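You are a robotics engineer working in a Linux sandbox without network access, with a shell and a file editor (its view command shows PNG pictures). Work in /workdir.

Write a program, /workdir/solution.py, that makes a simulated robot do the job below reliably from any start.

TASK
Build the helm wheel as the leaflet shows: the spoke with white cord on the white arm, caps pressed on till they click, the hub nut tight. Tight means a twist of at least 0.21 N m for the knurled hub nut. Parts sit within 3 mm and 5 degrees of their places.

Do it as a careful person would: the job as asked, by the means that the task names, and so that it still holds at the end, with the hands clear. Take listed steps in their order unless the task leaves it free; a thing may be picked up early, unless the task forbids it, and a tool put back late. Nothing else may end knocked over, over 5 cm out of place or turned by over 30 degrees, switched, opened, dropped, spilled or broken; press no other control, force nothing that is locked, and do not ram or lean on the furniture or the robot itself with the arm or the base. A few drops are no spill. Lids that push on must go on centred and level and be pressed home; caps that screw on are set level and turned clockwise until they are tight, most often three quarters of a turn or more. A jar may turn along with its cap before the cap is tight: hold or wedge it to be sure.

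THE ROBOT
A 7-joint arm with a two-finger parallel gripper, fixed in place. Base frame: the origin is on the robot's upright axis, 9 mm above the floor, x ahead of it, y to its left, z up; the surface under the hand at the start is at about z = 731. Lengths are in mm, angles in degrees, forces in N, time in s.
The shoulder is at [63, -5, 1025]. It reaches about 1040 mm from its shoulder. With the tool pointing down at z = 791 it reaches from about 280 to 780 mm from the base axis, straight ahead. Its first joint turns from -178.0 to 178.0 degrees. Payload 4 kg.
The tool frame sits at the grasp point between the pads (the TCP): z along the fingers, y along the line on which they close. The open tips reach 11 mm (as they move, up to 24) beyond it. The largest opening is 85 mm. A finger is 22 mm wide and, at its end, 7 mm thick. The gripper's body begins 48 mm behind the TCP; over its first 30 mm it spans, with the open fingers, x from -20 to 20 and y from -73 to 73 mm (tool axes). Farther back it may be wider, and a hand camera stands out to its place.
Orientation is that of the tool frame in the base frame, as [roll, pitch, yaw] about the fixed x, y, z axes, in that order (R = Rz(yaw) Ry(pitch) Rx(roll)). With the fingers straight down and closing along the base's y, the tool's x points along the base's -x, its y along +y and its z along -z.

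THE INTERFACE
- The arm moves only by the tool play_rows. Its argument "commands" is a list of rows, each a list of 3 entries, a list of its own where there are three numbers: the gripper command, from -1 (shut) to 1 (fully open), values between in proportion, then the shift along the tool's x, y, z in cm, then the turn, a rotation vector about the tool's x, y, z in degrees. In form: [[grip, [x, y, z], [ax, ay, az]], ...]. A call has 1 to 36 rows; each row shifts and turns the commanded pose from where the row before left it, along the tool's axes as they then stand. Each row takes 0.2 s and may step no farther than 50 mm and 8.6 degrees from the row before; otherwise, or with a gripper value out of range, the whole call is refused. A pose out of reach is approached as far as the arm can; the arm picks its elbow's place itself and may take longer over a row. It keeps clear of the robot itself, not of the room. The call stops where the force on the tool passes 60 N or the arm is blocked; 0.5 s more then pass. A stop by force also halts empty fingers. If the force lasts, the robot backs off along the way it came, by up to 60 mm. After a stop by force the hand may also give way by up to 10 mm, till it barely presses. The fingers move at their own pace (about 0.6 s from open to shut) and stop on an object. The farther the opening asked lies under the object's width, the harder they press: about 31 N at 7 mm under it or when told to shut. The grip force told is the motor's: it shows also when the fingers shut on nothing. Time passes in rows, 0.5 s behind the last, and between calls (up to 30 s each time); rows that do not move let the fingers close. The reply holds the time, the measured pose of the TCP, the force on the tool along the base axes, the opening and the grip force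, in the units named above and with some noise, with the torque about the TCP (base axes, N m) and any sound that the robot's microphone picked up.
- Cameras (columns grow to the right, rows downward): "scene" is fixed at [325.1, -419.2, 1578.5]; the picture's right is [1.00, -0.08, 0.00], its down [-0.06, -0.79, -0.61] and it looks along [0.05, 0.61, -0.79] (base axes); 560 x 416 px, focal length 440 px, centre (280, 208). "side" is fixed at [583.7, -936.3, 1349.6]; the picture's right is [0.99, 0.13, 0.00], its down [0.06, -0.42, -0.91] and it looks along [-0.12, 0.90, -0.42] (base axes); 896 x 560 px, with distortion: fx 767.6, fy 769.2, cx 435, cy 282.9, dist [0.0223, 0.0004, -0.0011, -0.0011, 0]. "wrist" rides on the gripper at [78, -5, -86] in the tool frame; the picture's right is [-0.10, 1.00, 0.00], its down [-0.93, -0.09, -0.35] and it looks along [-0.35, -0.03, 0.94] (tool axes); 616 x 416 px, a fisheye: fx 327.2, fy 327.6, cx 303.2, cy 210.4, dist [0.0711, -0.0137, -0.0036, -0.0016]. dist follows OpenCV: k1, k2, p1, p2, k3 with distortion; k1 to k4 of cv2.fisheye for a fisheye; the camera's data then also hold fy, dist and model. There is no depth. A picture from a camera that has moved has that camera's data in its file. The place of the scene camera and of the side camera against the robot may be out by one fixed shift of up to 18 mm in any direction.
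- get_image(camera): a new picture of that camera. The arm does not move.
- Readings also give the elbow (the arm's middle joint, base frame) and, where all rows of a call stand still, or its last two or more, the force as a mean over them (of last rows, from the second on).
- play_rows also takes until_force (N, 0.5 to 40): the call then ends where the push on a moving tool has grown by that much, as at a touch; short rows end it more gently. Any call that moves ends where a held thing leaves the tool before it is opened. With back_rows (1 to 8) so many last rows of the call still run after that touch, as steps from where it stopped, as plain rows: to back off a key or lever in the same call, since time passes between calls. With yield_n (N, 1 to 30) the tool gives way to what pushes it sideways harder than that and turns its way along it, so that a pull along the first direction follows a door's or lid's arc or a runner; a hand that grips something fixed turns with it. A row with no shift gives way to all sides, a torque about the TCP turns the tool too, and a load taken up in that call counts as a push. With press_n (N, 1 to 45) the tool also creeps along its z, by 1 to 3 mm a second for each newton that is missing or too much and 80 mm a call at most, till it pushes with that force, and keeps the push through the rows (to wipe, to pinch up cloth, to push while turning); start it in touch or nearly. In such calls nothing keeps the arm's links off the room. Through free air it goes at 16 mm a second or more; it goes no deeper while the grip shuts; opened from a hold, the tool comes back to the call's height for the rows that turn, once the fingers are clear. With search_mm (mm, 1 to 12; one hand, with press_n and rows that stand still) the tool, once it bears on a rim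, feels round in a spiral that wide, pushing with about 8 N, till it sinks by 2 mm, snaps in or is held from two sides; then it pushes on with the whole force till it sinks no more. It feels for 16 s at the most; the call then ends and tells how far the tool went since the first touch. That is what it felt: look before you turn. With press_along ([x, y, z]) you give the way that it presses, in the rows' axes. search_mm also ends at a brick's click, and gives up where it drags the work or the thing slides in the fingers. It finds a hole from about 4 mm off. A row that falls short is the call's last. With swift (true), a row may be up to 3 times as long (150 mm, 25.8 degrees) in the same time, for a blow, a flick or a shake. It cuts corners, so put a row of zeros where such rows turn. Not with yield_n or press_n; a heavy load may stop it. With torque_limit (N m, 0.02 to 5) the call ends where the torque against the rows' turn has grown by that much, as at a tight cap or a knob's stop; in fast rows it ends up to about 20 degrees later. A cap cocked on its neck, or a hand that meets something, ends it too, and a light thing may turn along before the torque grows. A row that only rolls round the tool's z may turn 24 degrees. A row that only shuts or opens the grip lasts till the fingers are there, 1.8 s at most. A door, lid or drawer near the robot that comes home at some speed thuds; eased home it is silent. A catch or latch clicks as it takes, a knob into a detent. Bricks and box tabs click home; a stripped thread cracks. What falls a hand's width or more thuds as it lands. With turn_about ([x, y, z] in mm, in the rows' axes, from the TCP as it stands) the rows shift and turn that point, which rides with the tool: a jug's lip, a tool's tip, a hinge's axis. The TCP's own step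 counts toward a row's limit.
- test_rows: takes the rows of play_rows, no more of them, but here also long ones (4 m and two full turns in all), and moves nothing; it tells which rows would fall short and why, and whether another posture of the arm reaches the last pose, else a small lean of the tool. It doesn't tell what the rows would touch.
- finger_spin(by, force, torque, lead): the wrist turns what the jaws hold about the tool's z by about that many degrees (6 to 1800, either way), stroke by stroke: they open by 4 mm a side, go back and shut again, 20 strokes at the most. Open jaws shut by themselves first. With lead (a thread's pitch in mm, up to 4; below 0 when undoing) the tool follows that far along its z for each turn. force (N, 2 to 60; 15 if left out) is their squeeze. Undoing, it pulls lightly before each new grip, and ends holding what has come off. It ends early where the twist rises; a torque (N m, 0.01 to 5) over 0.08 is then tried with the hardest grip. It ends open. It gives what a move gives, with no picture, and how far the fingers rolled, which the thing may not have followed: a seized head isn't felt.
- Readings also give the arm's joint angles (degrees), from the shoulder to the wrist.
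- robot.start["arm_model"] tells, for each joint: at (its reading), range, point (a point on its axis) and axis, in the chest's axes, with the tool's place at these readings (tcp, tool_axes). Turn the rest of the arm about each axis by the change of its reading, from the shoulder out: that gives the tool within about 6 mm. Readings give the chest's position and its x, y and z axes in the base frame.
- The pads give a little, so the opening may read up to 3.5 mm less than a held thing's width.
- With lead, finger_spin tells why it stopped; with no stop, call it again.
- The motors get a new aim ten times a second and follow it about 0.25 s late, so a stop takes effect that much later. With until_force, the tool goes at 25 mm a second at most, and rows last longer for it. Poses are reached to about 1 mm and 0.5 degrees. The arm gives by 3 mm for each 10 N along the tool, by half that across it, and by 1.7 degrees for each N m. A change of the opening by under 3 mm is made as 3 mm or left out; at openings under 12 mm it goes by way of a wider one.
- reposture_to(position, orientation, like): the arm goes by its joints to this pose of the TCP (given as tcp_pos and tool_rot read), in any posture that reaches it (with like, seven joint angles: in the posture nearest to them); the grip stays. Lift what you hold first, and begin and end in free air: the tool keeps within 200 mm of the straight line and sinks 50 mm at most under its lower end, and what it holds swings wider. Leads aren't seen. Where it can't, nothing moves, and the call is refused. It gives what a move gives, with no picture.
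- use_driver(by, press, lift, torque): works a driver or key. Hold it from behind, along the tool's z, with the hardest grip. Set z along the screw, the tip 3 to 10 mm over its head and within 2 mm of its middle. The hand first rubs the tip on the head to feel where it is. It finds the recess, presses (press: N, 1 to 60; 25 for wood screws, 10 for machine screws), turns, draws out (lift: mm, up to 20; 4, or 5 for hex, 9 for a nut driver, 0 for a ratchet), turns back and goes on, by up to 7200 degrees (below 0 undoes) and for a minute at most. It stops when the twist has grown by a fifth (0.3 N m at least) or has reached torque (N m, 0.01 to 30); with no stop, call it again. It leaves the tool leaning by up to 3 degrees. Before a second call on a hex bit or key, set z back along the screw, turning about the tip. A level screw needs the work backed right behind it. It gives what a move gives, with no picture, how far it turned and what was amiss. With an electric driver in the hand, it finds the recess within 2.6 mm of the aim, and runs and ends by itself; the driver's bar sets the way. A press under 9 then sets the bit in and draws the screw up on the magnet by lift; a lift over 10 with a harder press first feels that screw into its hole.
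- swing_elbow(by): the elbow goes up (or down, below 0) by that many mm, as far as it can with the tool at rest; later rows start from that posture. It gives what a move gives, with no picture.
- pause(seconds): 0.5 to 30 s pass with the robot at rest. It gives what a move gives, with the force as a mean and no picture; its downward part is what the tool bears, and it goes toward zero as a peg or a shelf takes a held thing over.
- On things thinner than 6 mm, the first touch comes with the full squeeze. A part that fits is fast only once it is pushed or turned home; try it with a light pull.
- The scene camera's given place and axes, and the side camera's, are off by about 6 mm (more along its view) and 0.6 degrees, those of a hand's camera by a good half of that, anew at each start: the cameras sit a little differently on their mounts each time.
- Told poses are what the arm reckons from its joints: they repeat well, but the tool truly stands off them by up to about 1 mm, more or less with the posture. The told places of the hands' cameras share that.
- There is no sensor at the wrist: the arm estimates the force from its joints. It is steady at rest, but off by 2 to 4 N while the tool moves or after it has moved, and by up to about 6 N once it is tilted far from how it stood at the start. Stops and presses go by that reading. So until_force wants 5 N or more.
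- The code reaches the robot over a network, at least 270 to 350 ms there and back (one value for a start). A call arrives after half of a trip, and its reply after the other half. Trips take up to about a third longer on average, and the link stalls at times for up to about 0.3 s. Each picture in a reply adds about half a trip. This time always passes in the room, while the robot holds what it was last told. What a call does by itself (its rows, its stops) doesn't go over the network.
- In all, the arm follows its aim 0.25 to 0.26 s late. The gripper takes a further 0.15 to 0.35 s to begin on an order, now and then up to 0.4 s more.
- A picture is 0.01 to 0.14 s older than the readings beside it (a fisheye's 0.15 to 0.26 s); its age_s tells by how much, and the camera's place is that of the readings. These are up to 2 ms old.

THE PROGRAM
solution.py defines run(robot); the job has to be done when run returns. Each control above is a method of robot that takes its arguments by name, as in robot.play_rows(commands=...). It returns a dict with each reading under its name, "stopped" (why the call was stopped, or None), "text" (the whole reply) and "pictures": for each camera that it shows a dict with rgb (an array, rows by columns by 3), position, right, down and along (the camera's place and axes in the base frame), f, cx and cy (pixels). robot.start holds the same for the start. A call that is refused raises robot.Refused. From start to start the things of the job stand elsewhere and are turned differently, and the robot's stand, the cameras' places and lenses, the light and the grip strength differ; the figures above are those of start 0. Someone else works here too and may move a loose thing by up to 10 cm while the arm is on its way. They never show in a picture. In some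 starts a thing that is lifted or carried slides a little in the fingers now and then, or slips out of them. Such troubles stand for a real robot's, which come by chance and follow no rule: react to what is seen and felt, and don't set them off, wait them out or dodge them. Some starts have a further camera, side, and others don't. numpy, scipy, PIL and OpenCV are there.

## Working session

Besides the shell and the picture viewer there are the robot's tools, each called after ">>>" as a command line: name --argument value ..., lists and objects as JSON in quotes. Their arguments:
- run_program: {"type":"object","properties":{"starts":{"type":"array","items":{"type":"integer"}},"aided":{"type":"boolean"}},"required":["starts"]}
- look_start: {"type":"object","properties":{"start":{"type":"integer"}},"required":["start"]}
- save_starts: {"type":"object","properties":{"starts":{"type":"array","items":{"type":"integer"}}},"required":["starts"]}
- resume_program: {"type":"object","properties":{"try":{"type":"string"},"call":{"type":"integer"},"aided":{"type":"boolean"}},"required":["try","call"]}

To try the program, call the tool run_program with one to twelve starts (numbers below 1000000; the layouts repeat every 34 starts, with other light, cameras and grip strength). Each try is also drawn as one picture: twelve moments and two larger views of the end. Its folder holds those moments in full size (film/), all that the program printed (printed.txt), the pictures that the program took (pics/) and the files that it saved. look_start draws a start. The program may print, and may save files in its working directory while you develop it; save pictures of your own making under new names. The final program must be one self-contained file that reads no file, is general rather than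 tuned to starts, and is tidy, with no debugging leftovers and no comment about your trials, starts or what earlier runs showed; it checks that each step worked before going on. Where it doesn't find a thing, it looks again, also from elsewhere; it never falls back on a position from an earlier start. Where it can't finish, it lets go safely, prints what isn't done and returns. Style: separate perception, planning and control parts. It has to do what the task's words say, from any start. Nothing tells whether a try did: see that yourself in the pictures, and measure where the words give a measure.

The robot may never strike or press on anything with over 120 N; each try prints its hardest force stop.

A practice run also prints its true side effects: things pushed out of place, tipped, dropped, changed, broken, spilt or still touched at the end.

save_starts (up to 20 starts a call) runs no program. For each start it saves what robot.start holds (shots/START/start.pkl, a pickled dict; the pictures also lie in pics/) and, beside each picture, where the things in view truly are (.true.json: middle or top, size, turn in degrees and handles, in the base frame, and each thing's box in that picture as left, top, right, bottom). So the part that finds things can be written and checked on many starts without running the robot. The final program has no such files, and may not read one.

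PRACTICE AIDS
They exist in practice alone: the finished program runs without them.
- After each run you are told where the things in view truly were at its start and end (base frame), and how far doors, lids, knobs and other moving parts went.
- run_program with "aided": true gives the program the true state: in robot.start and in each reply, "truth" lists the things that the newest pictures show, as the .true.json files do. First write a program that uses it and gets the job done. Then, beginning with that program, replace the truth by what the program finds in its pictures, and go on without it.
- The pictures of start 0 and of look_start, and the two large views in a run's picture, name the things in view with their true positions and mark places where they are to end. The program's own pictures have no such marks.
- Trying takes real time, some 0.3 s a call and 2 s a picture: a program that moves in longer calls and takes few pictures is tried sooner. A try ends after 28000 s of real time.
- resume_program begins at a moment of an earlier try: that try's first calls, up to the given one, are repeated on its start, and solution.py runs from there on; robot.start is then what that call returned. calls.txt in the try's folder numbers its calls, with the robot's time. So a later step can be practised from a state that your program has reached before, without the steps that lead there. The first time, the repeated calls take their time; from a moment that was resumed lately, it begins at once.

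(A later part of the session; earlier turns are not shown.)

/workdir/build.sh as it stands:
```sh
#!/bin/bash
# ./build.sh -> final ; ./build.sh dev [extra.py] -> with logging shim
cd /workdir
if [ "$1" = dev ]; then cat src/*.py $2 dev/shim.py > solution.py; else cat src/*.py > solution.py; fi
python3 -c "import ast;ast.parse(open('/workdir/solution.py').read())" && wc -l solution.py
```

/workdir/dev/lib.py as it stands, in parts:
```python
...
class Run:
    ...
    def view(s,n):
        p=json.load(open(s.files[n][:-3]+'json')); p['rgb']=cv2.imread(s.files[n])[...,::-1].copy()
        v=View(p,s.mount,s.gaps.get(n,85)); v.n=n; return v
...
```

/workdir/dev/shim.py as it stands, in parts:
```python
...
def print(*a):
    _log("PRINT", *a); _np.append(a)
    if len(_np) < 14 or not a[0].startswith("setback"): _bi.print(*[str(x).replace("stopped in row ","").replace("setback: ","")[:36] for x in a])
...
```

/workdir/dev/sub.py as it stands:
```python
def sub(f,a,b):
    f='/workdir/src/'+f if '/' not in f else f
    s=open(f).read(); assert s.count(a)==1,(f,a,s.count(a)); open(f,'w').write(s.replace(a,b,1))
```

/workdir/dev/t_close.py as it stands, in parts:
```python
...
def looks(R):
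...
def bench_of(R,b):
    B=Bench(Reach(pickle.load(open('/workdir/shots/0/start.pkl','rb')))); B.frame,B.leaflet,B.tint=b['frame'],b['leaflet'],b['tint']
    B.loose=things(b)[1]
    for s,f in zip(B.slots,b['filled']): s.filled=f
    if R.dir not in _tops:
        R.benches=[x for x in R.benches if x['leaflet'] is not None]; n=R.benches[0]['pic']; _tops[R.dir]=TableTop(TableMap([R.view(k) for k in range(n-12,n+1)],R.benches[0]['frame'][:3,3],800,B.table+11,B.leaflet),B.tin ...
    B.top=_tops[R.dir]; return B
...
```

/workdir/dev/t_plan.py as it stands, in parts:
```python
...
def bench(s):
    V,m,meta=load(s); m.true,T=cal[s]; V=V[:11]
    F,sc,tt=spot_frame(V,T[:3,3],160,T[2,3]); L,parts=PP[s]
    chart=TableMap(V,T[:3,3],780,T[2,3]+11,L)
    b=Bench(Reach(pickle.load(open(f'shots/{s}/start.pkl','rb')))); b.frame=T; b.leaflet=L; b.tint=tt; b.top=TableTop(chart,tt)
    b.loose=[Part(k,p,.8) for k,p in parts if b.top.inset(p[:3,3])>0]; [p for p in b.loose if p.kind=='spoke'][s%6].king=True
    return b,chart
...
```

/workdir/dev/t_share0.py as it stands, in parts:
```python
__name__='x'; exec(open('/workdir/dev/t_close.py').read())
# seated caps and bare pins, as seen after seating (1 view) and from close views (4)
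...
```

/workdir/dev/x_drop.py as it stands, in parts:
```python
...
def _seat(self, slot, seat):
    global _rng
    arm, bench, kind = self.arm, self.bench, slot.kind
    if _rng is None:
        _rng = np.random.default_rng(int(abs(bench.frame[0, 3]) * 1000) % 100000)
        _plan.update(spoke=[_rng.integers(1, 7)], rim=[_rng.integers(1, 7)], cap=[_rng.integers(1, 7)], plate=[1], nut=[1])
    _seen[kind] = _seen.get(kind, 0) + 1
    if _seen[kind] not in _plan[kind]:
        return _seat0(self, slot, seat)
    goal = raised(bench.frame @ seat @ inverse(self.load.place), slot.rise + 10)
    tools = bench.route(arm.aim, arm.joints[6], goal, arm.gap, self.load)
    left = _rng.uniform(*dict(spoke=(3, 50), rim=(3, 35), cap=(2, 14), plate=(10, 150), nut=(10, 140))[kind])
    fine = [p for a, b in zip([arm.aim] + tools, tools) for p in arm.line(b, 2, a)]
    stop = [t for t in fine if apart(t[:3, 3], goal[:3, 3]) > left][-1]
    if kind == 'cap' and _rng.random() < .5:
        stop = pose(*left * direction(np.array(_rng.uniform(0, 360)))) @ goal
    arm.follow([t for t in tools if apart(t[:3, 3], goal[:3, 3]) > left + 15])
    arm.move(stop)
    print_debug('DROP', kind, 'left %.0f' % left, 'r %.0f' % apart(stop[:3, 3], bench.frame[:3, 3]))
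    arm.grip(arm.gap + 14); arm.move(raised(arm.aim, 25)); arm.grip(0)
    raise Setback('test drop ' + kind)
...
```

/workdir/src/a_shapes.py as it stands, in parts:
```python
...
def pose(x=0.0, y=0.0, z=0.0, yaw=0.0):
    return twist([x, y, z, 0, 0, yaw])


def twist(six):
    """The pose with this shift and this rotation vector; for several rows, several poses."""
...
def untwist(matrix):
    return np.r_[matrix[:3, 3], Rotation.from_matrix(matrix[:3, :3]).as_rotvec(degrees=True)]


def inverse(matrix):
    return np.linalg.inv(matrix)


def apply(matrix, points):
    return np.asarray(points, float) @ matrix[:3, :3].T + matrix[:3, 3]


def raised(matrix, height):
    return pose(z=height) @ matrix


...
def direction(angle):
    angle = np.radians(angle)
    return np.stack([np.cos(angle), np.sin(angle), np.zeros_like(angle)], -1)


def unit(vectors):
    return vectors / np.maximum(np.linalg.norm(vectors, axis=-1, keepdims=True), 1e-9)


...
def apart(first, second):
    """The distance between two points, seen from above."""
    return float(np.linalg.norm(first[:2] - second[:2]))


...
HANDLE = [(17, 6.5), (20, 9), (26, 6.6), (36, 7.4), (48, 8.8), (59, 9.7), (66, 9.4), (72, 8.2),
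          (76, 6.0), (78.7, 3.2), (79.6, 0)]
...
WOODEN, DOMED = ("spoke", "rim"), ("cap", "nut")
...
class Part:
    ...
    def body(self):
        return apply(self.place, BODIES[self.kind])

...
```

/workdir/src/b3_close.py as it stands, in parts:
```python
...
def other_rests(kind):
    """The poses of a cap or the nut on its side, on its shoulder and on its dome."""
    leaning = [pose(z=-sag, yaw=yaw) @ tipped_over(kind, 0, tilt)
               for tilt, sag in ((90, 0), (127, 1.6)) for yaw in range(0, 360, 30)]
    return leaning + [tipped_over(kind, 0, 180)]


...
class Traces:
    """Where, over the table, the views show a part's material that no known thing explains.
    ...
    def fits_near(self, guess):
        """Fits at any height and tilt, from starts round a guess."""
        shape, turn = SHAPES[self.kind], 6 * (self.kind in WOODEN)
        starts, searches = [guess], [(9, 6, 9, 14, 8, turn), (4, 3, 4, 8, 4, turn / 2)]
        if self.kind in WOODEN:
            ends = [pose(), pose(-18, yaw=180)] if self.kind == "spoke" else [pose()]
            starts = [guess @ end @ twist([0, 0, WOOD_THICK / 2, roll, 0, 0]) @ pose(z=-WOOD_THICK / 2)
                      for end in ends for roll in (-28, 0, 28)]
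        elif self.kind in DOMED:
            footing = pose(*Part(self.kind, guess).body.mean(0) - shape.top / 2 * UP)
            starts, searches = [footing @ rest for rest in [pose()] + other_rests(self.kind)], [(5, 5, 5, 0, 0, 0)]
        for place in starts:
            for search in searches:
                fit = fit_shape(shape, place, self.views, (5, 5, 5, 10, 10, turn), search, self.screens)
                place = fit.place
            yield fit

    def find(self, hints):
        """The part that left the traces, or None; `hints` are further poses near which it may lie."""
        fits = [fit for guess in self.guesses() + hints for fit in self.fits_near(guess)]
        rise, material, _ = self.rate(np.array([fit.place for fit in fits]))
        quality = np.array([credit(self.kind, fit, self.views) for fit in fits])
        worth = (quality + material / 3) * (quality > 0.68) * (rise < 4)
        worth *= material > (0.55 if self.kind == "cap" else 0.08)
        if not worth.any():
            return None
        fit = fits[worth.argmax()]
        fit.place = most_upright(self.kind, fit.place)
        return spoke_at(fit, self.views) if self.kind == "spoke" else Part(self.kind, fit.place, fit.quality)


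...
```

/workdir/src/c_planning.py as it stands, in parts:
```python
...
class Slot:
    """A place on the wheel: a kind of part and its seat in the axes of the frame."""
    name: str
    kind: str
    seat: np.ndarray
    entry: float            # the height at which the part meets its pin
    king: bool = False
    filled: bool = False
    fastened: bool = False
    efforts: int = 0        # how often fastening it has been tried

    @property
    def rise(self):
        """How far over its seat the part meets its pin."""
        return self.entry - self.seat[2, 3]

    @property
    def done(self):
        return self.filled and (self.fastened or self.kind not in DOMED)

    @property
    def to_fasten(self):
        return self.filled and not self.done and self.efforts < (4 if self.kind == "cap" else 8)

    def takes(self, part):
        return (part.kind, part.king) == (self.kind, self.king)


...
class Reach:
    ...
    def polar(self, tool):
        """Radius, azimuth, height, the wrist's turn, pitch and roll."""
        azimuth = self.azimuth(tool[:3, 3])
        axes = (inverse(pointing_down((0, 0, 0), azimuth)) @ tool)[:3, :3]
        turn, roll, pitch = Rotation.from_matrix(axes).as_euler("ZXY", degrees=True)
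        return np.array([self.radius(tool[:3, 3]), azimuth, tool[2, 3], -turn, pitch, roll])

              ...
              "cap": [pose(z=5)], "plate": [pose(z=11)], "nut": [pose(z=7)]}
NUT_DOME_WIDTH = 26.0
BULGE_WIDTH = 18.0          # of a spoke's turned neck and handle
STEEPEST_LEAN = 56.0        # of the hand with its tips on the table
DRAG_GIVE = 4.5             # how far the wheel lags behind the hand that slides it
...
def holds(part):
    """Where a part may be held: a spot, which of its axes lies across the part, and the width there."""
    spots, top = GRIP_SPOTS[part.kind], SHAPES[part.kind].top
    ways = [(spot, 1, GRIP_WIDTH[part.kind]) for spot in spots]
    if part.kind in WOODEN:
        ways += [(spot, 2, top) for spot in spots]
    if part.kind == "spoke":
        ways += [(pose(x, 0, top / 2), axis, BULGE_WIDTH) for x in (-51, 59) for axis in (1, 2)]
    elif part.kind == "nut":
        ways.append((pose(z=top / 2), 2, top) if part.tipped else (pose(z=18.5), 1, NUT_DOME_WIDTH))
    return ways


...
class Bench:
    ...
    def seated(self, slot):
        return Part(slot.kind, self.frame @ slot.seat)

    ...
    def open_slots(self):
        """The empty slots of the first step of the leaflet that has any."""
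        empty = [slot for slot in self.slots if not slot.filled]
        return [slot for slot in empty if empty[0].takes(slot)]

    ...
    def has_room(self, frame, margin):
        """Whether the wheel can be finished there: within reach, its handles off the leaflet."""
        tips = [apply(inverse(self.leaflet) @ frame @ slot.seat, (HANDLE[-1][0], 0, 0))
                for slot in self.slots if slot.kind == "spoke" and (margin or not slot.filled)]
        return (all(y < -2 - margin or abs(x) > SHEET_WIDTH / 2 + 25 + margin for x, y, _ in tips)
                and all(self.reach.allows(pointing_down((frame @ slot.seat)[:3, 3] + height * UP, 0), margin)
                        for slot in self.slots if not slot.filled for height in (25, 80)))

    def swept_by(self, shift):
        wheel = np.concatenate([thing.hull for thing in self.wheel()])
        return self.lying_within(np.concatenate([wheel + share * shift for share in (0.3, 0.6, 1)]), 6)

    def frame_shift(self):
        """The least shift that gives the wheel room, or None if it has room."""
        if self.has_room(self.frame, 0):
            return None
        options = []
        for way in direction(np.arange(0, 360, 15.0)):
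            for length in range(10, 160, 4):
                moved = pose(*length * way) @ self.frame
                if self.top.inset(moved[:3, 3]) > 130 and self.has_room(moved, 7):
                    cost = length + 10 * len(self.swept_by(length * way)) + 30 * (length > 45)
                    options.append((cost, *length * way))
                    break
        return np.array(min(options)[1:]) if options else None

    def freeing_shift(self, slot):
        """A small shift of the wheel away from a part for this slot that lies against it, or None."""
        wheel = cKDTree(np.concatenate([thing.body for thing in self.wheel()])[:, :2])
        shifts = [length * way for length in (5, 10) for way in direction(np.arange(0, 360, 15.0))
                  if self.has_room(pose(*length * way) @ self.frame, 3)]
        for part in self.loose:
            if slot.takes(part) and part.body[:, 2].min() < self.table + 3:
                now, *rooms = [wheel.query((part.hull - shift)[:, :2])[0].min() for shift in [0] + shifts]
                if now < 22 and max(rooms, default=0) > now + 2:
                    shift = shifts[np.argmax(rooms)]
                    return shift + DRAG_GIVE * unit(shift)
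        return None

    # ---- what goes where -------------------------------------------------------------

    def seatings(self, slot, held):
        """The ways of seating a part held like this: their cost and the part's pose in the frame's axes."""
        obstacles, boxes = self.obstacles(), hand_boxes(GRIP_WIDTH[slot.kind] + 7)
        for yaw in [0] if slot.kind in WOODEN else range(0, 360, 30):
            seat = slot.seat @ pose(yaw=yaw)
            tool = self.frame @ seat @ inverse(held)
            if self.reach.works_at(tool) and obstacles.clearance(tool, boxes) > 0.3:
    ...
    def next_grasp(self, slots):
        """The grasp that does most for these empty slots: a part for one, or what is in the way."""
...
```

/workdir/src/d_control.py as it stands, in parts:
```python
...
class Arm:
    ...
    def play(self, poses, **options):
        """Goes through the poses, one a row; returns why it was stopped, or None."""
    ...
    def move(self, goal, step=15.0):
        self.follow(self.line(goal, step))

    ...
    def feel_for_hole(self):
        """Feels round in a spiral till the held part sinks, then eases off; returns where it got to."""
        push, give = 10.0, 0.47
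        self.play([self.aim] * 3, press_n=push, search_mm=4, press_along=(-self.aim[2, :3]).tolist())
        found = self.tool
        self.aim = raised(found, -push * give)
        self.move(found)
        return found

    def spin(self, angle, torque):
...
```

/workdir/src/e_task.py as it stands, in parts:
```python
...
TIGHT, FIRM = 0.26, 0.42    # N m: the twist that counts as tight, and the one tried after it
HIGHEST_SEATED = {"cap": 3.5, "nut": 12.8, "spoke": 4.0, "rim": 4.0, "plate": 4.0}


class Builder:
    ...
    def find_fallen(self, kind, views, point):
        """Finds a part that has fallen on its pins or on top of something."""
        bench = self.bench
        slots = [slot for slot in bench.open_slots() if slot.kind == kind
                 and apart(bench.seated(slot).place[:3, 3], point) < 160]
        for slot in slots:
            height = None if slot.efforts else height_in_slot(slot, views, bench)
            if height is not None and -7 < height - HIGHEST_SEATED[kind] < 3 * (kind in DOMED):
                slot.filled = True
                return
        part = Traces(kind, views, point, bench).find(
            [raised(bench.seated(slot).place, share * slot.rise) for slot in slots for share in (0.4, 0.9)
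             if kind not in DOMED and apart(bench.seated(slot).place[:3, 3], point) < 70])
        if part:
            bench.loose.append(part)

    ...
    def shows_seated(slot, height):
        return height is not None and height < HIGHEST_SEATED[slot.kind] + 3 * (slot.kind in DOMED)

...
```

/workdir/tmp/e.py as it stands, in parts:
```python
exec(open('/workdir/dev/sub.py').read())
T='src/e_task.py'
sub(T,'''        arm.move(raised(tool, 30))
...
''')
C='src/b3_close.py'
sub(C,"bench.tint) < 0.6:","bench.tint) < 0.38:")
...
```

```bash
cd /workdir && cp -r src old/src_v5 && cat dev/sub.py && cat dev/t_window.py && python3 - <<'E'
exec(open('/workdir/dev/sub.py').read())
P,C,T,D='src/c_planning.py','src/b3_close.py','src/e_task.py','src/d_control.py'
import inspect
def s(f,a,b):
    t=open(f).read(); assert t.count(a)==1,(f,a,t.count(a)); open(f,'w').write(t.replace(a,b))
s(P,'NUT_DOME_WIDTH = 26.0\n','')
s(P,'''    elif part.kind == "nut":
        ways.append((pose(z=top / 2), 2, top) if part.tipped else (pose(z=18.5), 1, NUT_DOME_WIDTH))
''','''    elif part.kind == "nut" and part.tipped:
        ways.append((pose(z=top / 2), 2, top))
''')
s(P,'''    def takes(self, part):
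        return (part.kind, part.king) == (self.kind, self.king)
''','''    @property
    def slack(self):
        """How far over its seat a part may stand that is on its pin but not yet fastened."""
        return 12.8 if self.kind == "nut" else 4.0

    def takes(self, part):
        return (part.kind, part.king) == (self.kind, self.king)

    def lodgings(self):
        """Poses in which the part may lodge if it falls here: astride its pins, or the nut on the plate."""
        if self.kind == "nut":
            return [self.seat @ pose(yaw=yaw) @ twist([28, 0, -7, 0, 18, 0]) for yaw in range(0, 360, 20)]
        return [raised(self.seat, share * self.rise) for share in (0.4, 0.9) if self.kind != "cap"]
''')
s(T,'HIGHEST_SEATED = {"cap": 3.5, "nut": 12.8, "spoke": 4.0, "rim": 4.0, "plate": 4.0}\n','')
s(T,'height - HIGHEST_SEATED[kind] <','height - slot.slack <')
t=open(T).read().replace('HIGHEST_SEATED[slot.kind]','slot.slack'); open(T,'w').write(t)
s(T,'''            [raised(bench.seated(slot).place, share * slot.rise) for slot in slots for share in (0.4, 0.9)
             if kind not in DOMED and apart(bench.seated(slot).place[:3, 3], point) < 70])''',
'''            [bench.frame @ lodging for slot in slots for lodging in slot.lodgings()
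             if apart(bench.seated(slot).place[:3, 3], point) < 70])''')
s(C,'''            starts, searches = [footing @ rest for rest in [pose()] + other_rests(self.kind)], [(5, 5, 5, 0, 0, 0)]
''','''            starts += [footing @ rest for rest in [pose()] + other_rests(self.kind)]
            searches = [(5, 5, 5, 0, 0, 0)]
''')
s(C,'''        worth *= material > (0.55 if self.kind == "cap" else 0.08)
''','''        worth *= (material > (0.55 if self.kind == "cap" else 0.08)) | (quality > 0.85) & (self.kind == "nut")
''')
s(D,'''        self.play([self.aim] * 3, press_n=push, search_mm=4, press_along=(-self.aim[2, :3]).tolist())
        found = self.tool
        self.aim = raised(found, -push * give)
        self.move(found)
        return found
''','''        eased = self.play([self.aim] * 3, press_n=push, search_mm=4, press_along=(-self.aim[2, :3]).tolist())
        found = self.tool
        if not eased:
            self.aim = raised(found, -push * give)
            self.move(found)
        return found
''')
E
cat > dev/t_onplate.py <<'E'
__name__='x'; exec(open('/workdir/dev/t_close.py').read())
R=Run('016_start28')
for p,pics,b in looks(R):
    if pics[0]<136: continue
    B=bench_of(R,b); B.loose=[]; V=[R.view(n) for n in pics]; t=time.time()
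    S=B.slots[-1]
    part=Traces('nut',V,p,B).find([B.frame@l for l in S.lodgings()])
    print(pics,part and ((inverse(B.frame)@part.place)[:3,3],round(part.tilt),part.score),'%.0fs'%(time.time()-t))
    B.loose=[part]; g=B.next_grasp([S]); print('  ',g and (g.cost,g.width,g.opening,B.reach.polar(g.tool),untwist(g.held)))
E
python3 dev/t_onplate.py 2>&1 | cut -c1-330
```

```text
def sub(f,a,b):
    f='/workdir/src/'+f if '/' not in f else f
    s=open(f).read(); assert s.count(a)==1,(f,a,s.count(a)); open(f,'w').write(s.replace(a,b,1))
__name__='x'; exec(open('/workdir/dev/t_plan.py').read())
rng=np.random.default_rng(1); kind=sys.argv[1]
for s in (0,3):
  b,_=bench(s); sh=b.frame_shift()
  if sh is not None: b.frame=pose(*sh)@b.frame
  F=b.frame
  for sl in b.slots: sl.filled=sl.kind in WOODEN or (kind=='nut' and sl.kind!='nut')
  for trial in range(int(sys.argv[2])):
    b.frame=F; tilt=[0,90,90,127,180,0][trial%6]
    W=cKDTree(np.concatenate([t.body for t in b.wheel()]))
    while True:
        p=Part(kind,F@pose(*rng.uniform(50,105)*direction(np.array(rng.uniform(0,360))),rng.uniform(0,360))@tipped_over(kind,0,tilt),.8)
        if W.query(p.hull)[0].min()>2.2: break
    b.loose=[p]; out=[]; t0=time.time()
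    for it in range(4):
        g=b.next_grasp(b.open_slots())
        if g:
            D=np.concatenate([apply(t.place,SHAPES[t.kind].points) for t in b.wheel()]); o=Obstacles([]); o.points=D; o.margin=np.zeros(len(D))
            out.append('grasp w%.0f cost %.0f open %.1f pitch %.0f true room %.1f'%(g.width,g.cost,g.opening,b.reach.polar(g.tool)[4],min(o.clearance(g.tool@pose(z=-k),hand_boxes(g.opening)) for k in (0,4,8,12))))
            ld=replace(p,place=g.held); b.loose=[]; t=b.resting_pose(ld,raised(g.tool,30),g.width,b.open_slots())
            out.append('rest '+('None' if t is None else 'tilt %.0f %s route %s'%(Part(kind,t@g.held).tilt,b.reach.polar(t).round(),b.route(raised(g.tool,30),b.reach.polar(g.tool)[3],raised(t,30),g.width,ld) is not None))); break
        sh=b.freeing_shift(b.open_slots()[0])
        if sh is None: out.append('STUCK'); break
        out.append('shift%.0f'%np.linalg.norm(sh)); b.frame=pose(*sh-DRAG_GIVE*unit(sh))@b.frame
    print(s,tilt,*out,'%.0fs'%(time.time()-t0),flush=True)
[136, 137, 138, 139] (array([-5.54, 26.78, 34.87]), 20, 0.9320113314447592) 61s
   (np.float64(6.385430989379495), 31.5, 44.45376008273382, array([488.71,  43.28, 804.57,  67.  ,   0.  ,  -1.49]), array([   2.44,   -0.  ,   25.38,   -0.  , -159.59,    0.  ]))
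[154, 155, 156, 157] (array([-5.23, 26.17, 35.56]), 23, 0.9331797235023042) 50s
   (np.float64(6.136126139124272), 31.5, 45.10598095937496, array([488.89,  43.33, 805.14,  67.07,   0.  ,  -1.22]), array([   2.75,   -0.  ,   25.26,   -0.  , -156.87,   -0.  ]))
[159, 160, 161, 162] (array([-6.65, 26.33, 34.68]), 22, 0.9387755102040817) 56s
   (np.float64(6.617869271239103), 31.5, 43.53848842263501, array([489.36,  43.26, 804.28,  66.45,   0.  ,  -2.86]), array([   2.65,    0.  ,   25.3 ,   -0.  , -157.76,    0.  ]))
[177, 178, 179, 180] (array([-6.51, 25.9 , 35.38]), 24, 0.9333333333333333) 62s
   (np.float64(6.456211921937732), 31.5, 44.163225255029374, array([489.33,  43.32, 804.92,  66.4 ,   0.  ,  -2.93]), array([   2.79,   -0.  ,   25.24,   -0.  , -156.56,    0.  ]))
[195, 196, 197, 198] (array([-6.22, 25.55, 35.52]), 25, 0.9040650406504065) 65s
   (np.float64(6.826761284741322), 31.5, 44.79944207030269, array([490.17,  43.3 , 805.02,  67.28,   0.  ,  -0.91]), array([   2.93,    0.  ,   25.18,    0.  , -155.24,    0.  ]))
```

```bash
cd /workdir && python3 - <<'E'
exec(open('/workdir/dev/sub.py').read())
t=open('src/c_planning.py').read()
a=t.index('    def freeing_shift'); b=t.index('    # ---- what goes where')
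t=t[:a]+'''    def shifts_from(self, part):
        """Shifts of the wheel that leave more room round a part, the most rewarding first."""
        wheel = cKDTree(np.concatenate([thing.body for thing in self.wheel()])[:, :2])

        def room(shift):
            return min(wheel.query((part.hull - shift)[:, :2])[0].min(), 22)

        now, options = room(0), []
        for way in direction(np.arange(0, 360, 15.0)):
            for length in (3, 6, *range(10, 80, 5)):
                gain = room(length * way) - now
                if gain < -now / 2 - 0.5:
                    break
                options.append((gain - length / 15, *length * way))
        return [np.array(shift) for reward, *shift in sorted(options, reverse=True) if reward > 1]

    def freeing_shift(self, slot):
        """A shift of the wheel away from a part for this slot that lies against it, or None."""
        for part in self.loose:
            if slot.takes(part) and part.body[:, 2].min() < self.table + 3:
                for shift in self.shifts_from(part):
                    if self.may_shift(shift, 3) and set(self.swept_by(shift)) <= {part}:
                        return shift + DRAG_GIVE * unit(shift)
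        return None

'''+t[b:]
open('src/c_planning.py','w').write(t)
sub('c_planning.py','''                moved = pose(*length * way) @ self.frame
                if self.top.inset(moved[:3, 3]) > 130 and self.has_room(moved, 7):
''','''                if self.may_shift(length * way, 7):
''')
sub('c_planning.py','''    def swept_by(self, shift):
''','''    def may_shift(self, shift, margin):
        moved = pose(*shift) @ self.frame
        inset = [self.top.inset(frame[:3, 3]) for frame in (self.frame, moved)]
        return inset[1] > min(inset[0] - 12, 130) and self.has_room(moved, margin)

    def swept_by(self, shift):
''')
E
grep -n "class Part" -A28 src/*.py | cut -c1-150 | head -50
cat > dev/t_free.py <<'E'
__name__='x'; exec(open('/workdir/dev/t_close.py').read())
R=Run('016_start36')
for p,pics,b in looks(R):
    if pics[0]<116: continue
    B=bench_of(R,b); S=B.open_slots(); t=time.time()
    for it in range(3):
        g=B.next_grasp(S)
        if g: print(' grasp',g.cost,g.opening); break
        sh=B.freeing_shift(S[0]); print(pics[0],sh,'%.0fs'%(time.time()-t), B.top.inset(B.frame[:3,3]))
        if sh is None: break
        B.frame=pose(*sh-DRAG_GIVE*unit(sh))@B.frame
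    break
E
python3 dev/t_free.py; python3 dev/t_window.py nut 12
```

```text
src/a_shapes.py:335:class Part:
src/a_shapes.py-336-    kind: str
src/a_shapes.py-337-    place: np.ndarray
src/a_shapes.py-338-    score: float = 1.0      # how sure the sighting is
src/a_shapes.py-339-    king: bool = False
src/a_shapes.py-340-
src/a_shapes.py-341-    @property
src/a_shapes.py-342-    def hull(self):
src/a_shapes.py-343-        return apply(self.place, HULLS[self.kind])
src/a_shapes.py-344-
src/a_shapes.py-345-    @property
src/a_shapes.py-346-    def body(self):
src/a_shapes.py-347-        return apply(self.place, BODIES[self.kind])
src/a_shapes.py-348-
src/a_shapes.py-349-    @property
src/a_shapes.py-350-    def tilt(self):
src/a_shapes.py-351-        return angle_between(self.place[:3, 2], UP)
src/a_shapes.py-352-
src/a_shapes.py-353-    @property
src/a_shapes.py-354-    def tipped(self):
src/a_shapes.py-355-        return self.tilt > 45
117 None 2s 225.1814
0 0 grasp w32 cost 23 open 37.8 pitch -0 true room 1.8 rest tilt 0 [644.  70. 756. -30.  -0.   0.] route True 3s
0 90 shift20 grasp w32 cost 41 open 36.7 pitch -8 true room 2.0 rest tilt 26 [584.  32. 755. -92.  56.   0.] route True 6s
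0 90 grasp w32 cost 84 open 41.2 pitch 16 true room 1.1 rest tilt 34 [ 371.   24.  755. -104.  -40.    0.] route True 4s
0 127 grasp w32 cost 162 open 46.9 pitch 16 true room 2.2 rest tilt 71 [627.  72. 756.  88. -40.   0.] route True 4s
0 180 grasp w32 cost 155 open 37.3 pitch -40 true room 2.0 rest tilt 84 [401.  24. 752.  76.  56.   0.] route True 4s
0 0 shift20 grasp w32 cost 19 open 38.5 pitch -0 true room 2.7 rest tilt 0 [635.  72. 756. -12.  -0.   0.] route True 4s
0 0 grasp w32 cost 31 open 36.9 pitch -0 true room 1.6 rest tilt 0 [644.  70. 756. -30.  -0.   0.] route True 3s
0 90 shift20 grasp w32 cost 18 open 38.0 pitch 0 true room 2.2 rest tilt 34 [605.  74. 757. -94.  56.   0.] route True 3s
0 90 shift24 grasp w32 cost 34 open 36.6 pitch 0 true room 1.5 rest tilt 34 [592.  74. 757. -94.  56.   0.] route True 3s
0 127 shift10 STUCK 1s
0 180 grasp w32 cost 147 open 39.0 pitch -32 true room 3.4 rest tilt 92 [607.  73. 752. -53.  56.   0.] route True 3s
0 0 grasp w32 cost 19 open 38.8 pitch -0 true room 2.7 rest tilt 0 [644.  70. 756. -30.  -0.   0.] route True 3s
3 0 shift14 grasp w32 cost 34 open 36.8 pitch -0 true room 1.8 rest tilt 0 [550.  73. 759. -53.  -0.   0.] route True 4s
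3 90 grasp w25 cost 61 open 30.7 pitch 0 true room 2.0 rest tilt 34 [582.  74. 763. 166.   0.  56.] route True 4s
3 90 shift10 STUCK 2s
3 127 shift20 grasp w32 cost 109 open 36.7 pitch 0 true room 1.5 rest tilt 71 [705.  64. 763. -44.  56.   0.] route True 3s
3 180 grasp w32 cost 150 open 38.4 pitch -40 true room 2.9 rest tilt 84 [583.  75. 755. -95.  56.   0.] route True 3s
3 0 shift15 STUCK 2s
3 0 grasp w32 cost 121 open 36.8 pitch -24 true room 1.5 rest tilt 0 [396.  29. 762.  31. -24.   0.] route True 3s
3 90 shift20 grasp w32 cost 15 open 39.7 pitch 0 true room 4.0 rest tilt 34 [526.  80. 760. 120.  56.  -0.] route True 2s
3 90 grasp w25 cost 67 open 30.6 pitch 8 true room 0.7 rest tilt 34 [552.  74. 763. -34.  -0.  56.] route True 3s
3 127 shift20 grasp w32 cost 133 open 37.6 pitch 16 true room 1.5 rest tilt 87 [561.  76. 765. -96.  56.  -0.] route True 4s
3 180 shift24 grasp w32 cost 146 open 39.2 pitch -40 true room 3.5 rest tilt 84 [544.  78. 755. -58.  56.  -0.] route True 5s
3 0 grasp w32 cost 112 open 37.7 pitch -24 true room 2.1 rest tilt 0 [396.  29. 762.  11. -24.   0.] route True 3s
```

```bash
cd /workdir && sed -n '334p' src/a_shapes.py; cat >> dev/t_free.py <<'E'
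part=[p for p in B.loose if p.kind=='cap'][0]
print(untwist(B.frame),untwist(B.leaflet),[apply(inverse(B.leaflet)@B.frame@s.seat,(HANDLE[-1][0],0,0)).round() for s in B.slots[:6]])
for sh in B.shifts_from(part)[:400:12]: print(sh.round(),B.may_shift(sh,3),B.may_shift(sh,0.01),len(B.swept_by(sh)))
wheel = cKDTree(np.concatenate([thing.body for thing in B.wheel()])[:, :2])
for a in range(60,150,15): print(a,[round(wheel.query((part.hull - l*direction(np.array(a*1.)))[:, :2])[0].min(),1) for l in range(0,90,10)],[int(B.may_shift(l*direction(np.array(a*1.)),3)) for l in range(0,90,10)])
E
python3 dev/t_free.py
```

```text
@dataclass(eq=False)
117 None 1s 225.1814
[481.84  54.31 746.75   0.    -0.   101.28] [677.31 -22.52 746.75  -0.     0.   -87.8 ] [array([-282., -224.,    4.]), array([-156., -380.,    4.]), array([  42., -348.,    4.]), array([ 114., -161.,    4.]), array([-13.,  -5.,   4.]), array([-211.,  -37.,    4.])]
[14. 14.  0.] False False 0
[39. 10.  0.] False False 0
[43. 25.  0.] False False 0
[42. 42.  0.] False False 0
[33. 56.  0.] False False 0
[72. 19.  0.] False False 0
[ 0. 50.  0.] False True 0
[ 5. 19.  0.] False False 0
[ 0. 40.  0.] False True 0
[10. -3.  0.] False False 0
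60 [np.float64(7.0), np.float64(13.6), np.float64(17.9), np.float64(24.3), np.float64(30.9), np.float64(37.5), np.float64(45.0), np.float64(53.4), np.float64(62.0)] [0, 0, 0, 0, 0, 0, 0, 0, 0]
75 [np.float64(7.0), np.float64(11.3), np.float64(13.4), np.float64(17.8), np.float64(22.2), np.float64(28.1), np.float64(35.4), np.float64(43.4), np.float64(51.7)] [0, 0, 0, 0, 0, 0, 0, 0, 0]
90 [np.float64(7.0), np.float64(8.8), np.float64(8.4), np.float64(10.4), np.float64(12.8), np.float64(18.4), np.float64(24.9), np.float64(32.7), np.float64(41.0)] [0, 0, 0, 0, 0, 0, 0, 0, 0]
105 [np.float64(7.0), np.float64(6.4), np.float64(3.2), np.float64(2.6), np.float64(3.1), np.float64(7.5), np.float64(14.0), np.float64(21.2), np.float64(29.6)] [0, 1, 1, 1, 1, 1, 1, 1, 1]
120 [np.float64(7.0), np.float64(3.9), np.float64(0.2), np.float64(0.1), np.float64(0.1), np.float64(0.3), np.float64(3.4), np.float64(12.5), np.float64(22.1)] [0, 1, 1, 1, 1, 1, 1, 1, 1]
135 [np.float64(7.0), np.float64(1.5), np.float64(0.1), np.float64(0.1), np.float64(0.1), np.float64(0.0), np.float64(2.6), np.float64(12.3), np.float64(22.2)] [0, 1, 1, 1, 1, 1, 1, 1, 1]
```

```bash
cd /workdir && python3 - <<'E'
exec(open('/workdir/dev/sub.py').read())
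sub('c_planning.py','''        for way in direction(np.arange(0, 360, 15.0)):
            for length in (3, 6, *range(10, 80, 5)):
                gain = room(length * way) - now
                if gain < -now / 2 - 0.5:
                    break
                options.append((gain - length / 15, *length * way))
        return [np.array(shift) for reward, *shift in sorted(options, reverse=True) if reward > 1]
''','''        for way in direction(np.arange(0, 360, 10.0)):
            for length in (3, 6, *range(10, 80, 5)):
                then = room(length * way)
                if then < min(now - 1, 1.5):
                    break
                options.append((then - now - length / 15, *length * way))
        return [np.array(shift) for reward, *shift in sorted(options, reverse=True) if reward > 0.5]
''')
sub('c_planning.py','self.may_shift(shift, 3)','self.may_shift(shift, 2)')
E
sed -i '/^part=/,$d' dev/t_free.py; python3 dev/t_free.py; (python3 dev/t_window.py nut 18 | cut -c1-70 > tmp/nut.txt &  python3 dev/t_window.py cap 12 | cut -c1-70 > tmp/cap.txt; wait); grep -c . tmp/nut.txt tmp/cap.txt; grep -h -e STUCK -e 'shift.*shift' tmp/nut.txt tmp/cap.txt;  grep -h -o -e 'shift[0-9]*' tmp/nut.txt tmp/cap.txt | tr '\n' ' '
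```

```text
117 [-12.94  73.37   0.  ] 1s 225.1814
 grasp 59.942718962718914 29.199234796345877
tmp/nut.txt:36
tmp/cap.txt:24
0 0 shift10 STUCK 3s
3 0 shift10 STUCK 3s
3 90 shift11 STUCK 2s
3 0 shift10 shift7 STUCK 12s
shift20 shift24 shift19 shift24 shift15 shift10 shift24 shift20 shift24 shift24 shift20 shift24 shift14 shift20 shift14 shift10 shift20 shift14 shift11 shift20 shift20 shift20 shift24 shift24 shift24 shift30 shift11 shift24 shift20 shift10 shift7 shift25 shift24 shift30 
```

```bash
cd /workdir && sed -i "s/out.append('STUCK'); break/out.append('STUCK %s at %s'%([x.round() for x in b.shifts_from(p)[:1]],apart(p.body.mean(0),b.frame[:3,3]))); break/" dev/t_window.py && python3 dev/t_window.py nut 18 | grep STUCK
```

```text
0 0 shift10 STUCK [array([6., 1., 0.])] at 70.87958580471816 4s
3 0 shift10 STUCK [array([5., 3., 0.])] at 71.46899709066383 4s
```

```bash
cd /workdir && python3 - <<'E'
exec(open('/workdir/dev/sub.py').read())
sub('c_planning.py','''        """A shift of the wheel away from a part for this slot that lies against it, or None."""
''','''        """A shift of the wheel away from a part for this slot that lies against it, or None.

        Where the wheel can't go that way, it first pushes the part the other way.
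        """
''')
sub('c_planning.py','''                for shift in self.shifts_from(part):
''','''                shifts = self.shifts_from(part)
                for shift in shifts + [-25 * unit(best) for best in shifts[:1]]:
''')
E
grep -n "default_rng\|random" src/*.py | cut -c1-140; cat src/a_shapes.py | sed -n '1,355p'
```

```text
src/a_shapes.py:327:    return np.random.default_rng(0).permutation(grid[shape.inside(grid)])
src/b1_view.py:155:        chance = np.random.default_rng(0)
src/b3_close.py:187:        """Poses at random that pass through the unexplained material, most of them fairly level."""
src/b3_close.py:196:        """The few poses that suit the traces best, found by a random climb."""
src/b3_close.py:197:        chance, body = np.random.default_rng(0), BODIES[self.kind]
src/c_planning.py:536:        chance, count = np.random.default_rng(0), 1500
src/c_planning.py:538:        boldness = chance.random((count, 1, 1)) * (np.arange(count) >= 12)[:, None, None]
"""Builds the helm wheel: king spoke, spokes, rim pieces, pin caps, hub plate, hub nut.

Lengths are in mm and angles in degrees. A pose is a 4 x 4 matrix in the base frame.
The file has five parts: shapes, perception, planning, control and the job itself.
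"""
from contextlib import suppress
from dataclasses import dataclass, replace
from itertools import product

import cv2
import numpy as np
from scipy import ndimage
from scipy.optimize import least_squares
from scipy.spatial import cKDTree
from scipy.spatial.transform import Rotation


# ======================================================================================
# Shapes: poses, and what the things of the kit look like
# ======================================================================================

def pose(x=0.0, y=0.0, z=0.0, yaw=0.0):
    return twist([x, y, z, 0, 0, yaw])


def twist(six):
    """The pose with this shift and this rotation vector; for several rows, several poses."""
    six = np.asarray(six, float)
    out = np.tile(np.eye(4), six.shape[:-1] + (1, 1))
    out[..., :3, :3] = Rotation.from_rotvec(six[..., 3:], degrees=True).as_matrix()
    out[..., :3, 3] = six[..., :3]
    return out


def untwist(matrix):
    return np.r_[matrix[:3, 3], Rotation.from_matrix(matrix[:3, :3]).as_rotvec(degrees=True)]


def inverse(matrix):
    return np.linalg.inv(matrix)


def apply(matrix, points):
    return np.asarray(points, float) @ matrix[:3, :3].T + matrix[:3, 3]


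def raised(matrix, height):
    return pose(z=height) @ matrix


def heading(vector):
    return float(np.degrees(np.arctan2(vector[1], vector[0])))


def yaw_of(matrix):
    return heading(matrix[:2, 0])


def wrap(angle):
    return (angle + 180.0) % 360.0 - 180.0


def direction(angle):
    angle = np.radians(angle)
    return np.stack([np.cos(angle), np.sin(angle), np.zeros_like(angle)], -1)


def unit(vectors):
    return vectors / np.maximum(np.linalg.norm(vectors, axis=-1, keepdims=True), 1e-9)


def angle_between(first, second):
    return float(np.degrees(np.arccos(np.clip(unit(first) @ unit(second), -1, 1))))


def apart(first, second):
    """The distance between two points, seen from above."""
    return float(np.linalg.norm(first[:2] - second[:2]))


UP = np.array([0.0, 0.0, 1.0])

BASE_THICK = 4.0            # the flat part of the wheel frame
WOOD_THICK = 20.0
PIN_CIRCLE = 121.0
INNER_PIN_CIRCLE = 35.0
PIN_TOP = 22.0
OUTER_PIN_TOP = 30.0        # the pins that take the caps
STUD_TOP, STUD_WIDTH, THREAD_PITCH = 54.0, 12.0, 1.75
BORE, COUNTERSINK, BEVEL = 3.6, 0.6, 0.6
RIM_HOLE_ANGLE = 16.0
RIM_END_GAP = 11.2          # from the middle of a spoke to the end of a rim piece
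NECK = [(-70, 6.5), (-67, 8.8), (-63, 6.7), (-51.5, 9.7), (-42, 8.9), (-34, 7.6), (-26, 6.6),
        (-20, 9), (-17, 6.5)]
HANDLE = [(17, 6.5), (20, 9), (26, 6.6), (36, 7.4), (48, 8.8), (59, 9.7), (66, 9.4), (72, 8.2),
          (76, 6.0), (78.7, 3.2), (79.6, 0)]
CORD = (31.0, 55.0)         # where the white cord lies along the king spoke
CAP_PROFILE = [(0, 7.9), (9.7, 7.9), (11.4, 7.1), (13, 5), (13.8, 2.5), (14, 0)]
NUT_PROFILE = [(0, 15.7), (13.1, 15.7), (13.4, 13.6), (17.5, 12.8), (21.1, 10.4), (23.8, 6.8), (25.4, 0)]
PLATE_PROFILE = [(0, 45), (2, 45), (5, 14), (16, 14)]
WOODEN, DOMED = ("spoke", "rim"), ("cap", "nut")
SHEET_WIDTH, SHEET_HEIGHT, SHEET_LEAN, STAND_DEPTH = 420.0, 297.0, 32.0, 185.0


class Shape:
    """A rigid thing in its own axes, z up from its foot.

    `edges` samples its sharp edges (point, normals of the two faces), `skin` its round
    faces (point, normal), and `inside` tells which points lie within it.
    """

    def __init__(self, inside=lambda points: False, top=0.0, bevel=0.0):
        self.inside, self.top, self.bevel = inside, top, bevel
        self.edges, self.skin = np.zeros((0, 3, 3)), np.zeros((0, 2, 3))

    @property
    def points(self):
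        return np.concatenate([self.edges[:, 0], self.skin[:, 0]])

    def add_edge(self, points, first, second):
        new = np.stack(np.broadcast_arrays(points, first, second), 1)
        self.edges = np.concatenate([self.edges, new])

    def add_wall(self, points, normals, low, high):
        """The upper and, unless `low` is None, the lower edge of an upright wall."""
        for height, face in ((high, UP), (low, -UP))[:1 if low is None else 2]:
            corner, between = points + height * UP, unit(normals + face)
            if self.bevel:
                self.add_edge(corner - self.bevel * face, normals, between)
                self.add_edge(corner - self.bevel * normals, between, face)
            else:
                self.add_edge(corner, normals, face)

    def add_hole(self, centre):
        """The dark bore under a countersunk hole."""
        out = direction(np.arange(0, 360, 15.0))
        self.add_edge(np.r_[centre, WOOD_THICK - COUNTERSINK] + BORE * out, -out, UP)

    def add_arc(self, centre, radius, low, high, span=(0, 360), hollow=False, step=2.0):
        count = max(int(np.radians(span[1] - span[0]) * radius / step), 4)
        out = direction(span[0] + (np.arange(count) + 0.5) / count * (span[1] - span[0]))
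        self.add_wall(np.r_[centre, 0] + radius * out, -out if hollow else out, low, high)

    def add_side(self, start, end, low, high, step=2.0):
        """A straight wall that has the material on its left."""
        start, end = np.r_[start[:2], 0.0], np.r_[end[:2], 0.0]
        count = max(int(np.linalg.norm(end - start) / step), 2)
        points = start + np.outer((np.arange(count) + 0.5) / count, end - start)
        self.add_wall(points, np.cross(unit(end - start), UP), low, high)

    def add_turned(self, profile, place=np.eye(4), step=1.5):
        """A turned face, given as (height, radius) along the z of `place`."""
        out = direction(np.arange(0, 360, 6.0))
        for first, second in zip(np.array(profile[:-1], float), np.array(profile[1:], float)):
            rise, growth = unit(second - first)
            count = max(round(np.linalg.norm(second - first) / step), 1)
            for share in (np.arange(count) + 0.5) / count:
                height, radius = first + share * (second - first)
                points = apply(place, radius * out + height * UP)
                normals = (rise * out - growth * UP) @ place[:3, :3].T
                self.skin = np.concatenate([self.skin, np.stack([points, normals], 1)])

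    def joined(self, other, place):
        """This shape with another one set on it."""
        back, mine = inverse(place), self.inside
        both = Shape(lambda p: mine(p) | other.inside(apply(back, p)),
                     max(self.top, apply(place, other.points)[:, 2].max()))
        for name in ("edges", "skin"):
            moved = getattr(other, name) @ place[:3, :3].T
            moved[:, 0] += place[:3, 3]
            setattr(both, name, np.concatenate([getattr(self, name), moved]))
        return both


def within(values, low, high):
    return (values > low) & (values < high)


def radius_at(profile, height):
    return np.interp(height, *zip(*profile), left=0, right=0)


def spoke_shape():
    """Origin under the outer hole, x toward the handle."""
    blocks, half = [(-97.8, -70.2), (-16.9, 16.9)], 9.8

    def inside(p):
        x, y, z = p[..., 0], p[..., 1], p[..., 2] - WOOD_THICK / 2
        square = (abs(y) < 10) & (abs(z) < 10) & (within(x, *blocks[0]) | within(x, *blocks[1]))
        return square | (np.hypot(y, z) < radius_at(NECK + HANDLE, x))

    shape = Shape(inside, WOOD_THICK, BEVEL)
    for start, end in blocks:
        corners = [(start, -half), (end, -half), (end, half), (start, half)]
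        for k in range(4):
            shape.add_side(corners[k - 1], corners[k], 0, WOOD_THICK)
    for x in (0, INNER_PIN_CIRCLE - PIN_CIRCLE):
        shape.add_hole((x, 0))
    for profile in (NECK[1:-1], HANDLE[1:]):
        shape.add_turned(profile, twist([0, 0, WOOD_THICK / 2, 0, 90, 0]), step=2.5)
    return shape


def rim_shape():
    """Origin under the middle of the arc, y toward its outer side."""
    inner, outer, centre = 106.45, 135.55, np.array([0, -PIN_CIRCLE])

    def inside(p):
        x, y = abs(p[..., 0]), p[..., 1] + PIN_CIRCLE
        return (within(np.hypot(x, y), inner, outer) & within(p[..., 2], 0, WOOD_THICK)
                & (0.5 * y - 0.866 * x > RIM_END_GAP))

    shape, ends = Shape(inside, WOOD_THICK, BEVEL), {}
    for radius in (inner, outer):
        half = 30 - np.degrees(np.arcsin(RIM_END_GAP / radius))
        span = (90 - half, 90 + half)
        shape.add_arc(centre, radius, 0, WOOD_THICK, span, hollow=radius == inner)
        ends[radius] = centre + radius * direction(np.array(span))[:, :2]
    shape.add_side(ends[inner][0], ends[outer][0], 0, WOOD_THICK, step=1.2)
    shape.add_side(ends[outer][1], ends[inner][1], 0, WOOD_THICK, step=1.2)
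    for angle in (90 - RIM_HOLE_ANGLE, 90 + RIM_HOLE_ANGLE):
        shape.add_hole(centre + PIN_CIRCLE * direction(angle)[:2])
    return shape


def turned_solid(profile, bore=-1.0):
    return Shape(lambda p: within(np.hypot(p[..., 0], p[..., 1]), bore, radius_at(profile, p[..., 2])),
                 profile[-1][0])


def domed_shape(profile, bore):
    shape, out = turned_solid(profile), direction(np.arange(0, 360, 8.0))
    shape.add_turned(profile, step=1.0)
    shape.add_edge(profile[0][1] * out, out, -UP)
    shape.add_edge(bore * out[::2], -out[::2], -UP)
    slopes = unit(np.diff(profile, axis=0))
    for (height, radius), below, above in zip(profile[1:], slopes, slopes[1:]):
        shape.add_edge(radius * out + height * UP, below[0] * out - below[1] * UP,
                       above[0] * out - above[1] * UP)
    return shape


def plate_shape():
    shape = turned_solid(PLATE_PROFILE, bore=7.5)
    (_, _), (brim, radius), (_, _), (top, boss) = PLATE_PROFILE
    shape.add_arc((0, 0), radius, 0, brim)
    shape.add_arc((0, 0), boss, None, top)
    shape.add_arc((0, 0), 6.7, None, top, hollow=True)
    return shape


def frame_shape():
    """Origin under the stud, x along the white arm."""
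    hub, inner, outer, boss = 45.8, 108.7, 132.6, 16.0
    deck = BASE_THICK + WOOD_THICK

    def inside(p):
        x, y, z = p[..., 0], p[..., 1], p[..., 2]
        radius = np.hypot(x, y)
        aside = radius * np.sin((np.arctan2(y, x) + np.pi / 6) % (np.pi / 3) - np.pi / 6)
        flat = (radius < hub) | (radius > inner) | (abs(aside) < 7) | ((abs(y) < 13) & (x > 0))
        return (z > 0) & ((flat & (radius < outer) & (z < BASE_THICK))
                          | ((radius < boss) & (z < deck)) | ((radius < 6) & (z < STUD_TOP)))

    shape = Shape(inside, STUD_TOP)
    shape.add_arc((0, 0), outer, 0, BASE_THICK, step=3)
    for angle in range(0, 360, 60):
        arm, half = pose(yaw=angle), 13 if angle == 0 else 7
        shape.add_arc((0, 0), inner, 0, BASE_THICK, (angle + 8, angle + 52), hollow=True, step=3)
        shape.add_arc((0, 0), hub, 0, BASE_THICK, (angle + 17, angle + 43))
        shape.add_side(*apply(arm, [(48, -half, 0), (107, -half, 0)]), 0, BASE_THICK, step=3)
        shape.add_side(*apply(arm, [(107, half, 0), (48, half, 0)]), 0, BASE_THICK, step=3)
    return shape


def leaflet_shape():
    """Origin in the middle of the sheet's lower edge; the sheet leans toward y."""
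    rise = np.array([0, np.sin(np.radians(SHEET_LEAN)), np.cos(np.radians(SHEET_LEAN))])
    across, half = np.array([1.0, 0, 0]), SHEET_WIDTH / 2
    face = np.cross(across, rise)

    def inside(p):
        return ((abs(p[..., 0]) < half) & (p @ face < 0) & (p[..., 1] < STAND_DEPTH)
                & within(p[..., 2], 0, SHEET_HEIGHT * rise[2]))

    shape = Shape(inside, SHEET_HEIGHT * rise[2])
    level = np.outer(np.arange(3 - half, half, 6), across)
    sloping = np.outer(np.arange(3, SHEET_HEIGHT, 6), rise)
    for points, out in ((level, -rise), (level + SHEET_HEIGHT * rise, rise),
                        (sloping - half * across, -across), (sloping + half * across, across)):
        shape.add_edge(points, face, out)
    return shape


SHAPES = {"spoke": spoke_shape(), "rim": rim_shape(), "cap": domed_shape(CAP_PROFILE, 3.3),
          "nut": domed_shape(NUT_PROFILE, 6.3), "plate": plate_shape(), "frame": frame_shape(),
          "leaflet": leaflet_shape()}


def thinned(points, spacing):
    return points[np.unique(np.rint(points / spacing), axis=0, return_index=True)[1]]


def hull_points(kind):
    """Points on a thing's edges and its top, for keeping clear of it."""
    shape, spacing = SHAPES[kind], {"frame": 8, "leaflet": 14}.get(kind, 5)
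    low, high = shape.points.min(0), shape.points.max(0)
    columns = np.stack(np.meshgrid(*(np.arange(low[k] + 1, high[k], spacing) for k in (0, 1)),
                                   np.linspace(shape.top - 0.2, 0.2, 40)), -1).reshape(-1, 40, 3)
    solid = shape.inside(columns)
    top = columns[solid.any(1), solid.argmax(1)[solid.any(1)]]
    points = np.r_[thinned(shape.edges[:, 0], spacing / 2), thinned(shape.skin[:, 0], 0.8 * spacing), top]
    if kind == "frame":
        arms = np.arange(0, 360, 60.0)
        pins = ((PIN_CIRCLE, 0, OUTER_PIN_TOP), (PIN_CIRCLE, 30 - RIM_HOLE_ANGLE, PIN_TOP), (3, 0, STUD_TOP),
                (PIN_CIRCLE, 30 + RIM_HOLE_ANGLE, PIN_TOP), (INNER_PIN_CIRCLE, 0, PIN_TOP))
        points = np.concatenate([points] + [radius * direction(arms + turn) + top * UP + BORE * out
                                            for radius, turn, top in pins for out in direction(arms)])
    return points


def body_points(kind, spacing=2.5):
    """Points all through a thing."""
    shape = SHAPES[kind]
    low, high = shape.points.min(0), np.r_[shape.points.max(0)[:2], shape.top]
    grid = np.stack(np.meshgrid(*(np.arange(a + 1, b, spacing) for a, b in zip(low, high))), -1)
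    return np.random.default_rng(0).permutation(grid[shape.inside(grid)])


HULLS = {kind: hull_points(kind) for kind in SHAPES}
BODIES = {kind: body_points(kind) for kind in SHAPES if kind != "leaflet"}


@dataclass(eq=False)
class Part:
    kind: str
    place: np.ndarray
    score: float = 1.0      # how sure the sighting is
    king: bool = False

    @property
    def hull(self):
        return apply(self.place, HULLS[self.kind])

    @property
    def body(self):
        return apply(self.place, BODIES[self.kind])

    @property
    def tilt(self):
        return angle_between(self.place[:3, 2], UP)

    @property
    def tipped(self):
        return self.tilt > 45
```

```bash
cd /workdir && python3 dev/t_window.py nut 18 | grep -e STUCK -e 'shift.*shift' | cut -c1-100; sed -e 's/_plan.update(spoke=.*/_plan.update(spoke=[], rim=[], cap=list(_rng.choice(8, 2, replace=False) + 1), plate=[], nut=[1, 2, 3])/' -e 's/nut=(10, 140)/nut=(8, 110)/' dev/x_drop.py > dev/x_drop2.py && grep -n "_plan.update\|nut=(" dev/x_drop2.py && ./build.sh dev dev/x_drop2.py
```

```text
0 0 shift10 shift30 shift60 grasp w32 cost 33 open 36.8 pitch -0 true room 1.4 rest tilt 0 [560.  73
3 0 shift10 shift30 shift30 shift30 8s
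11:        _plan.update(spoke=[], rim=[], cap=list(_rng.choice(8, 2, replace=False) + 1), plate=[], nut=[1, 2, 3])
17:    left = _rng.uniform(*dict(spoke=(3, 50), rim=(3, 35), cap=(2, 14), plate=(10, 150), nut=(8, 110))[kind])
2281 solution.py
```

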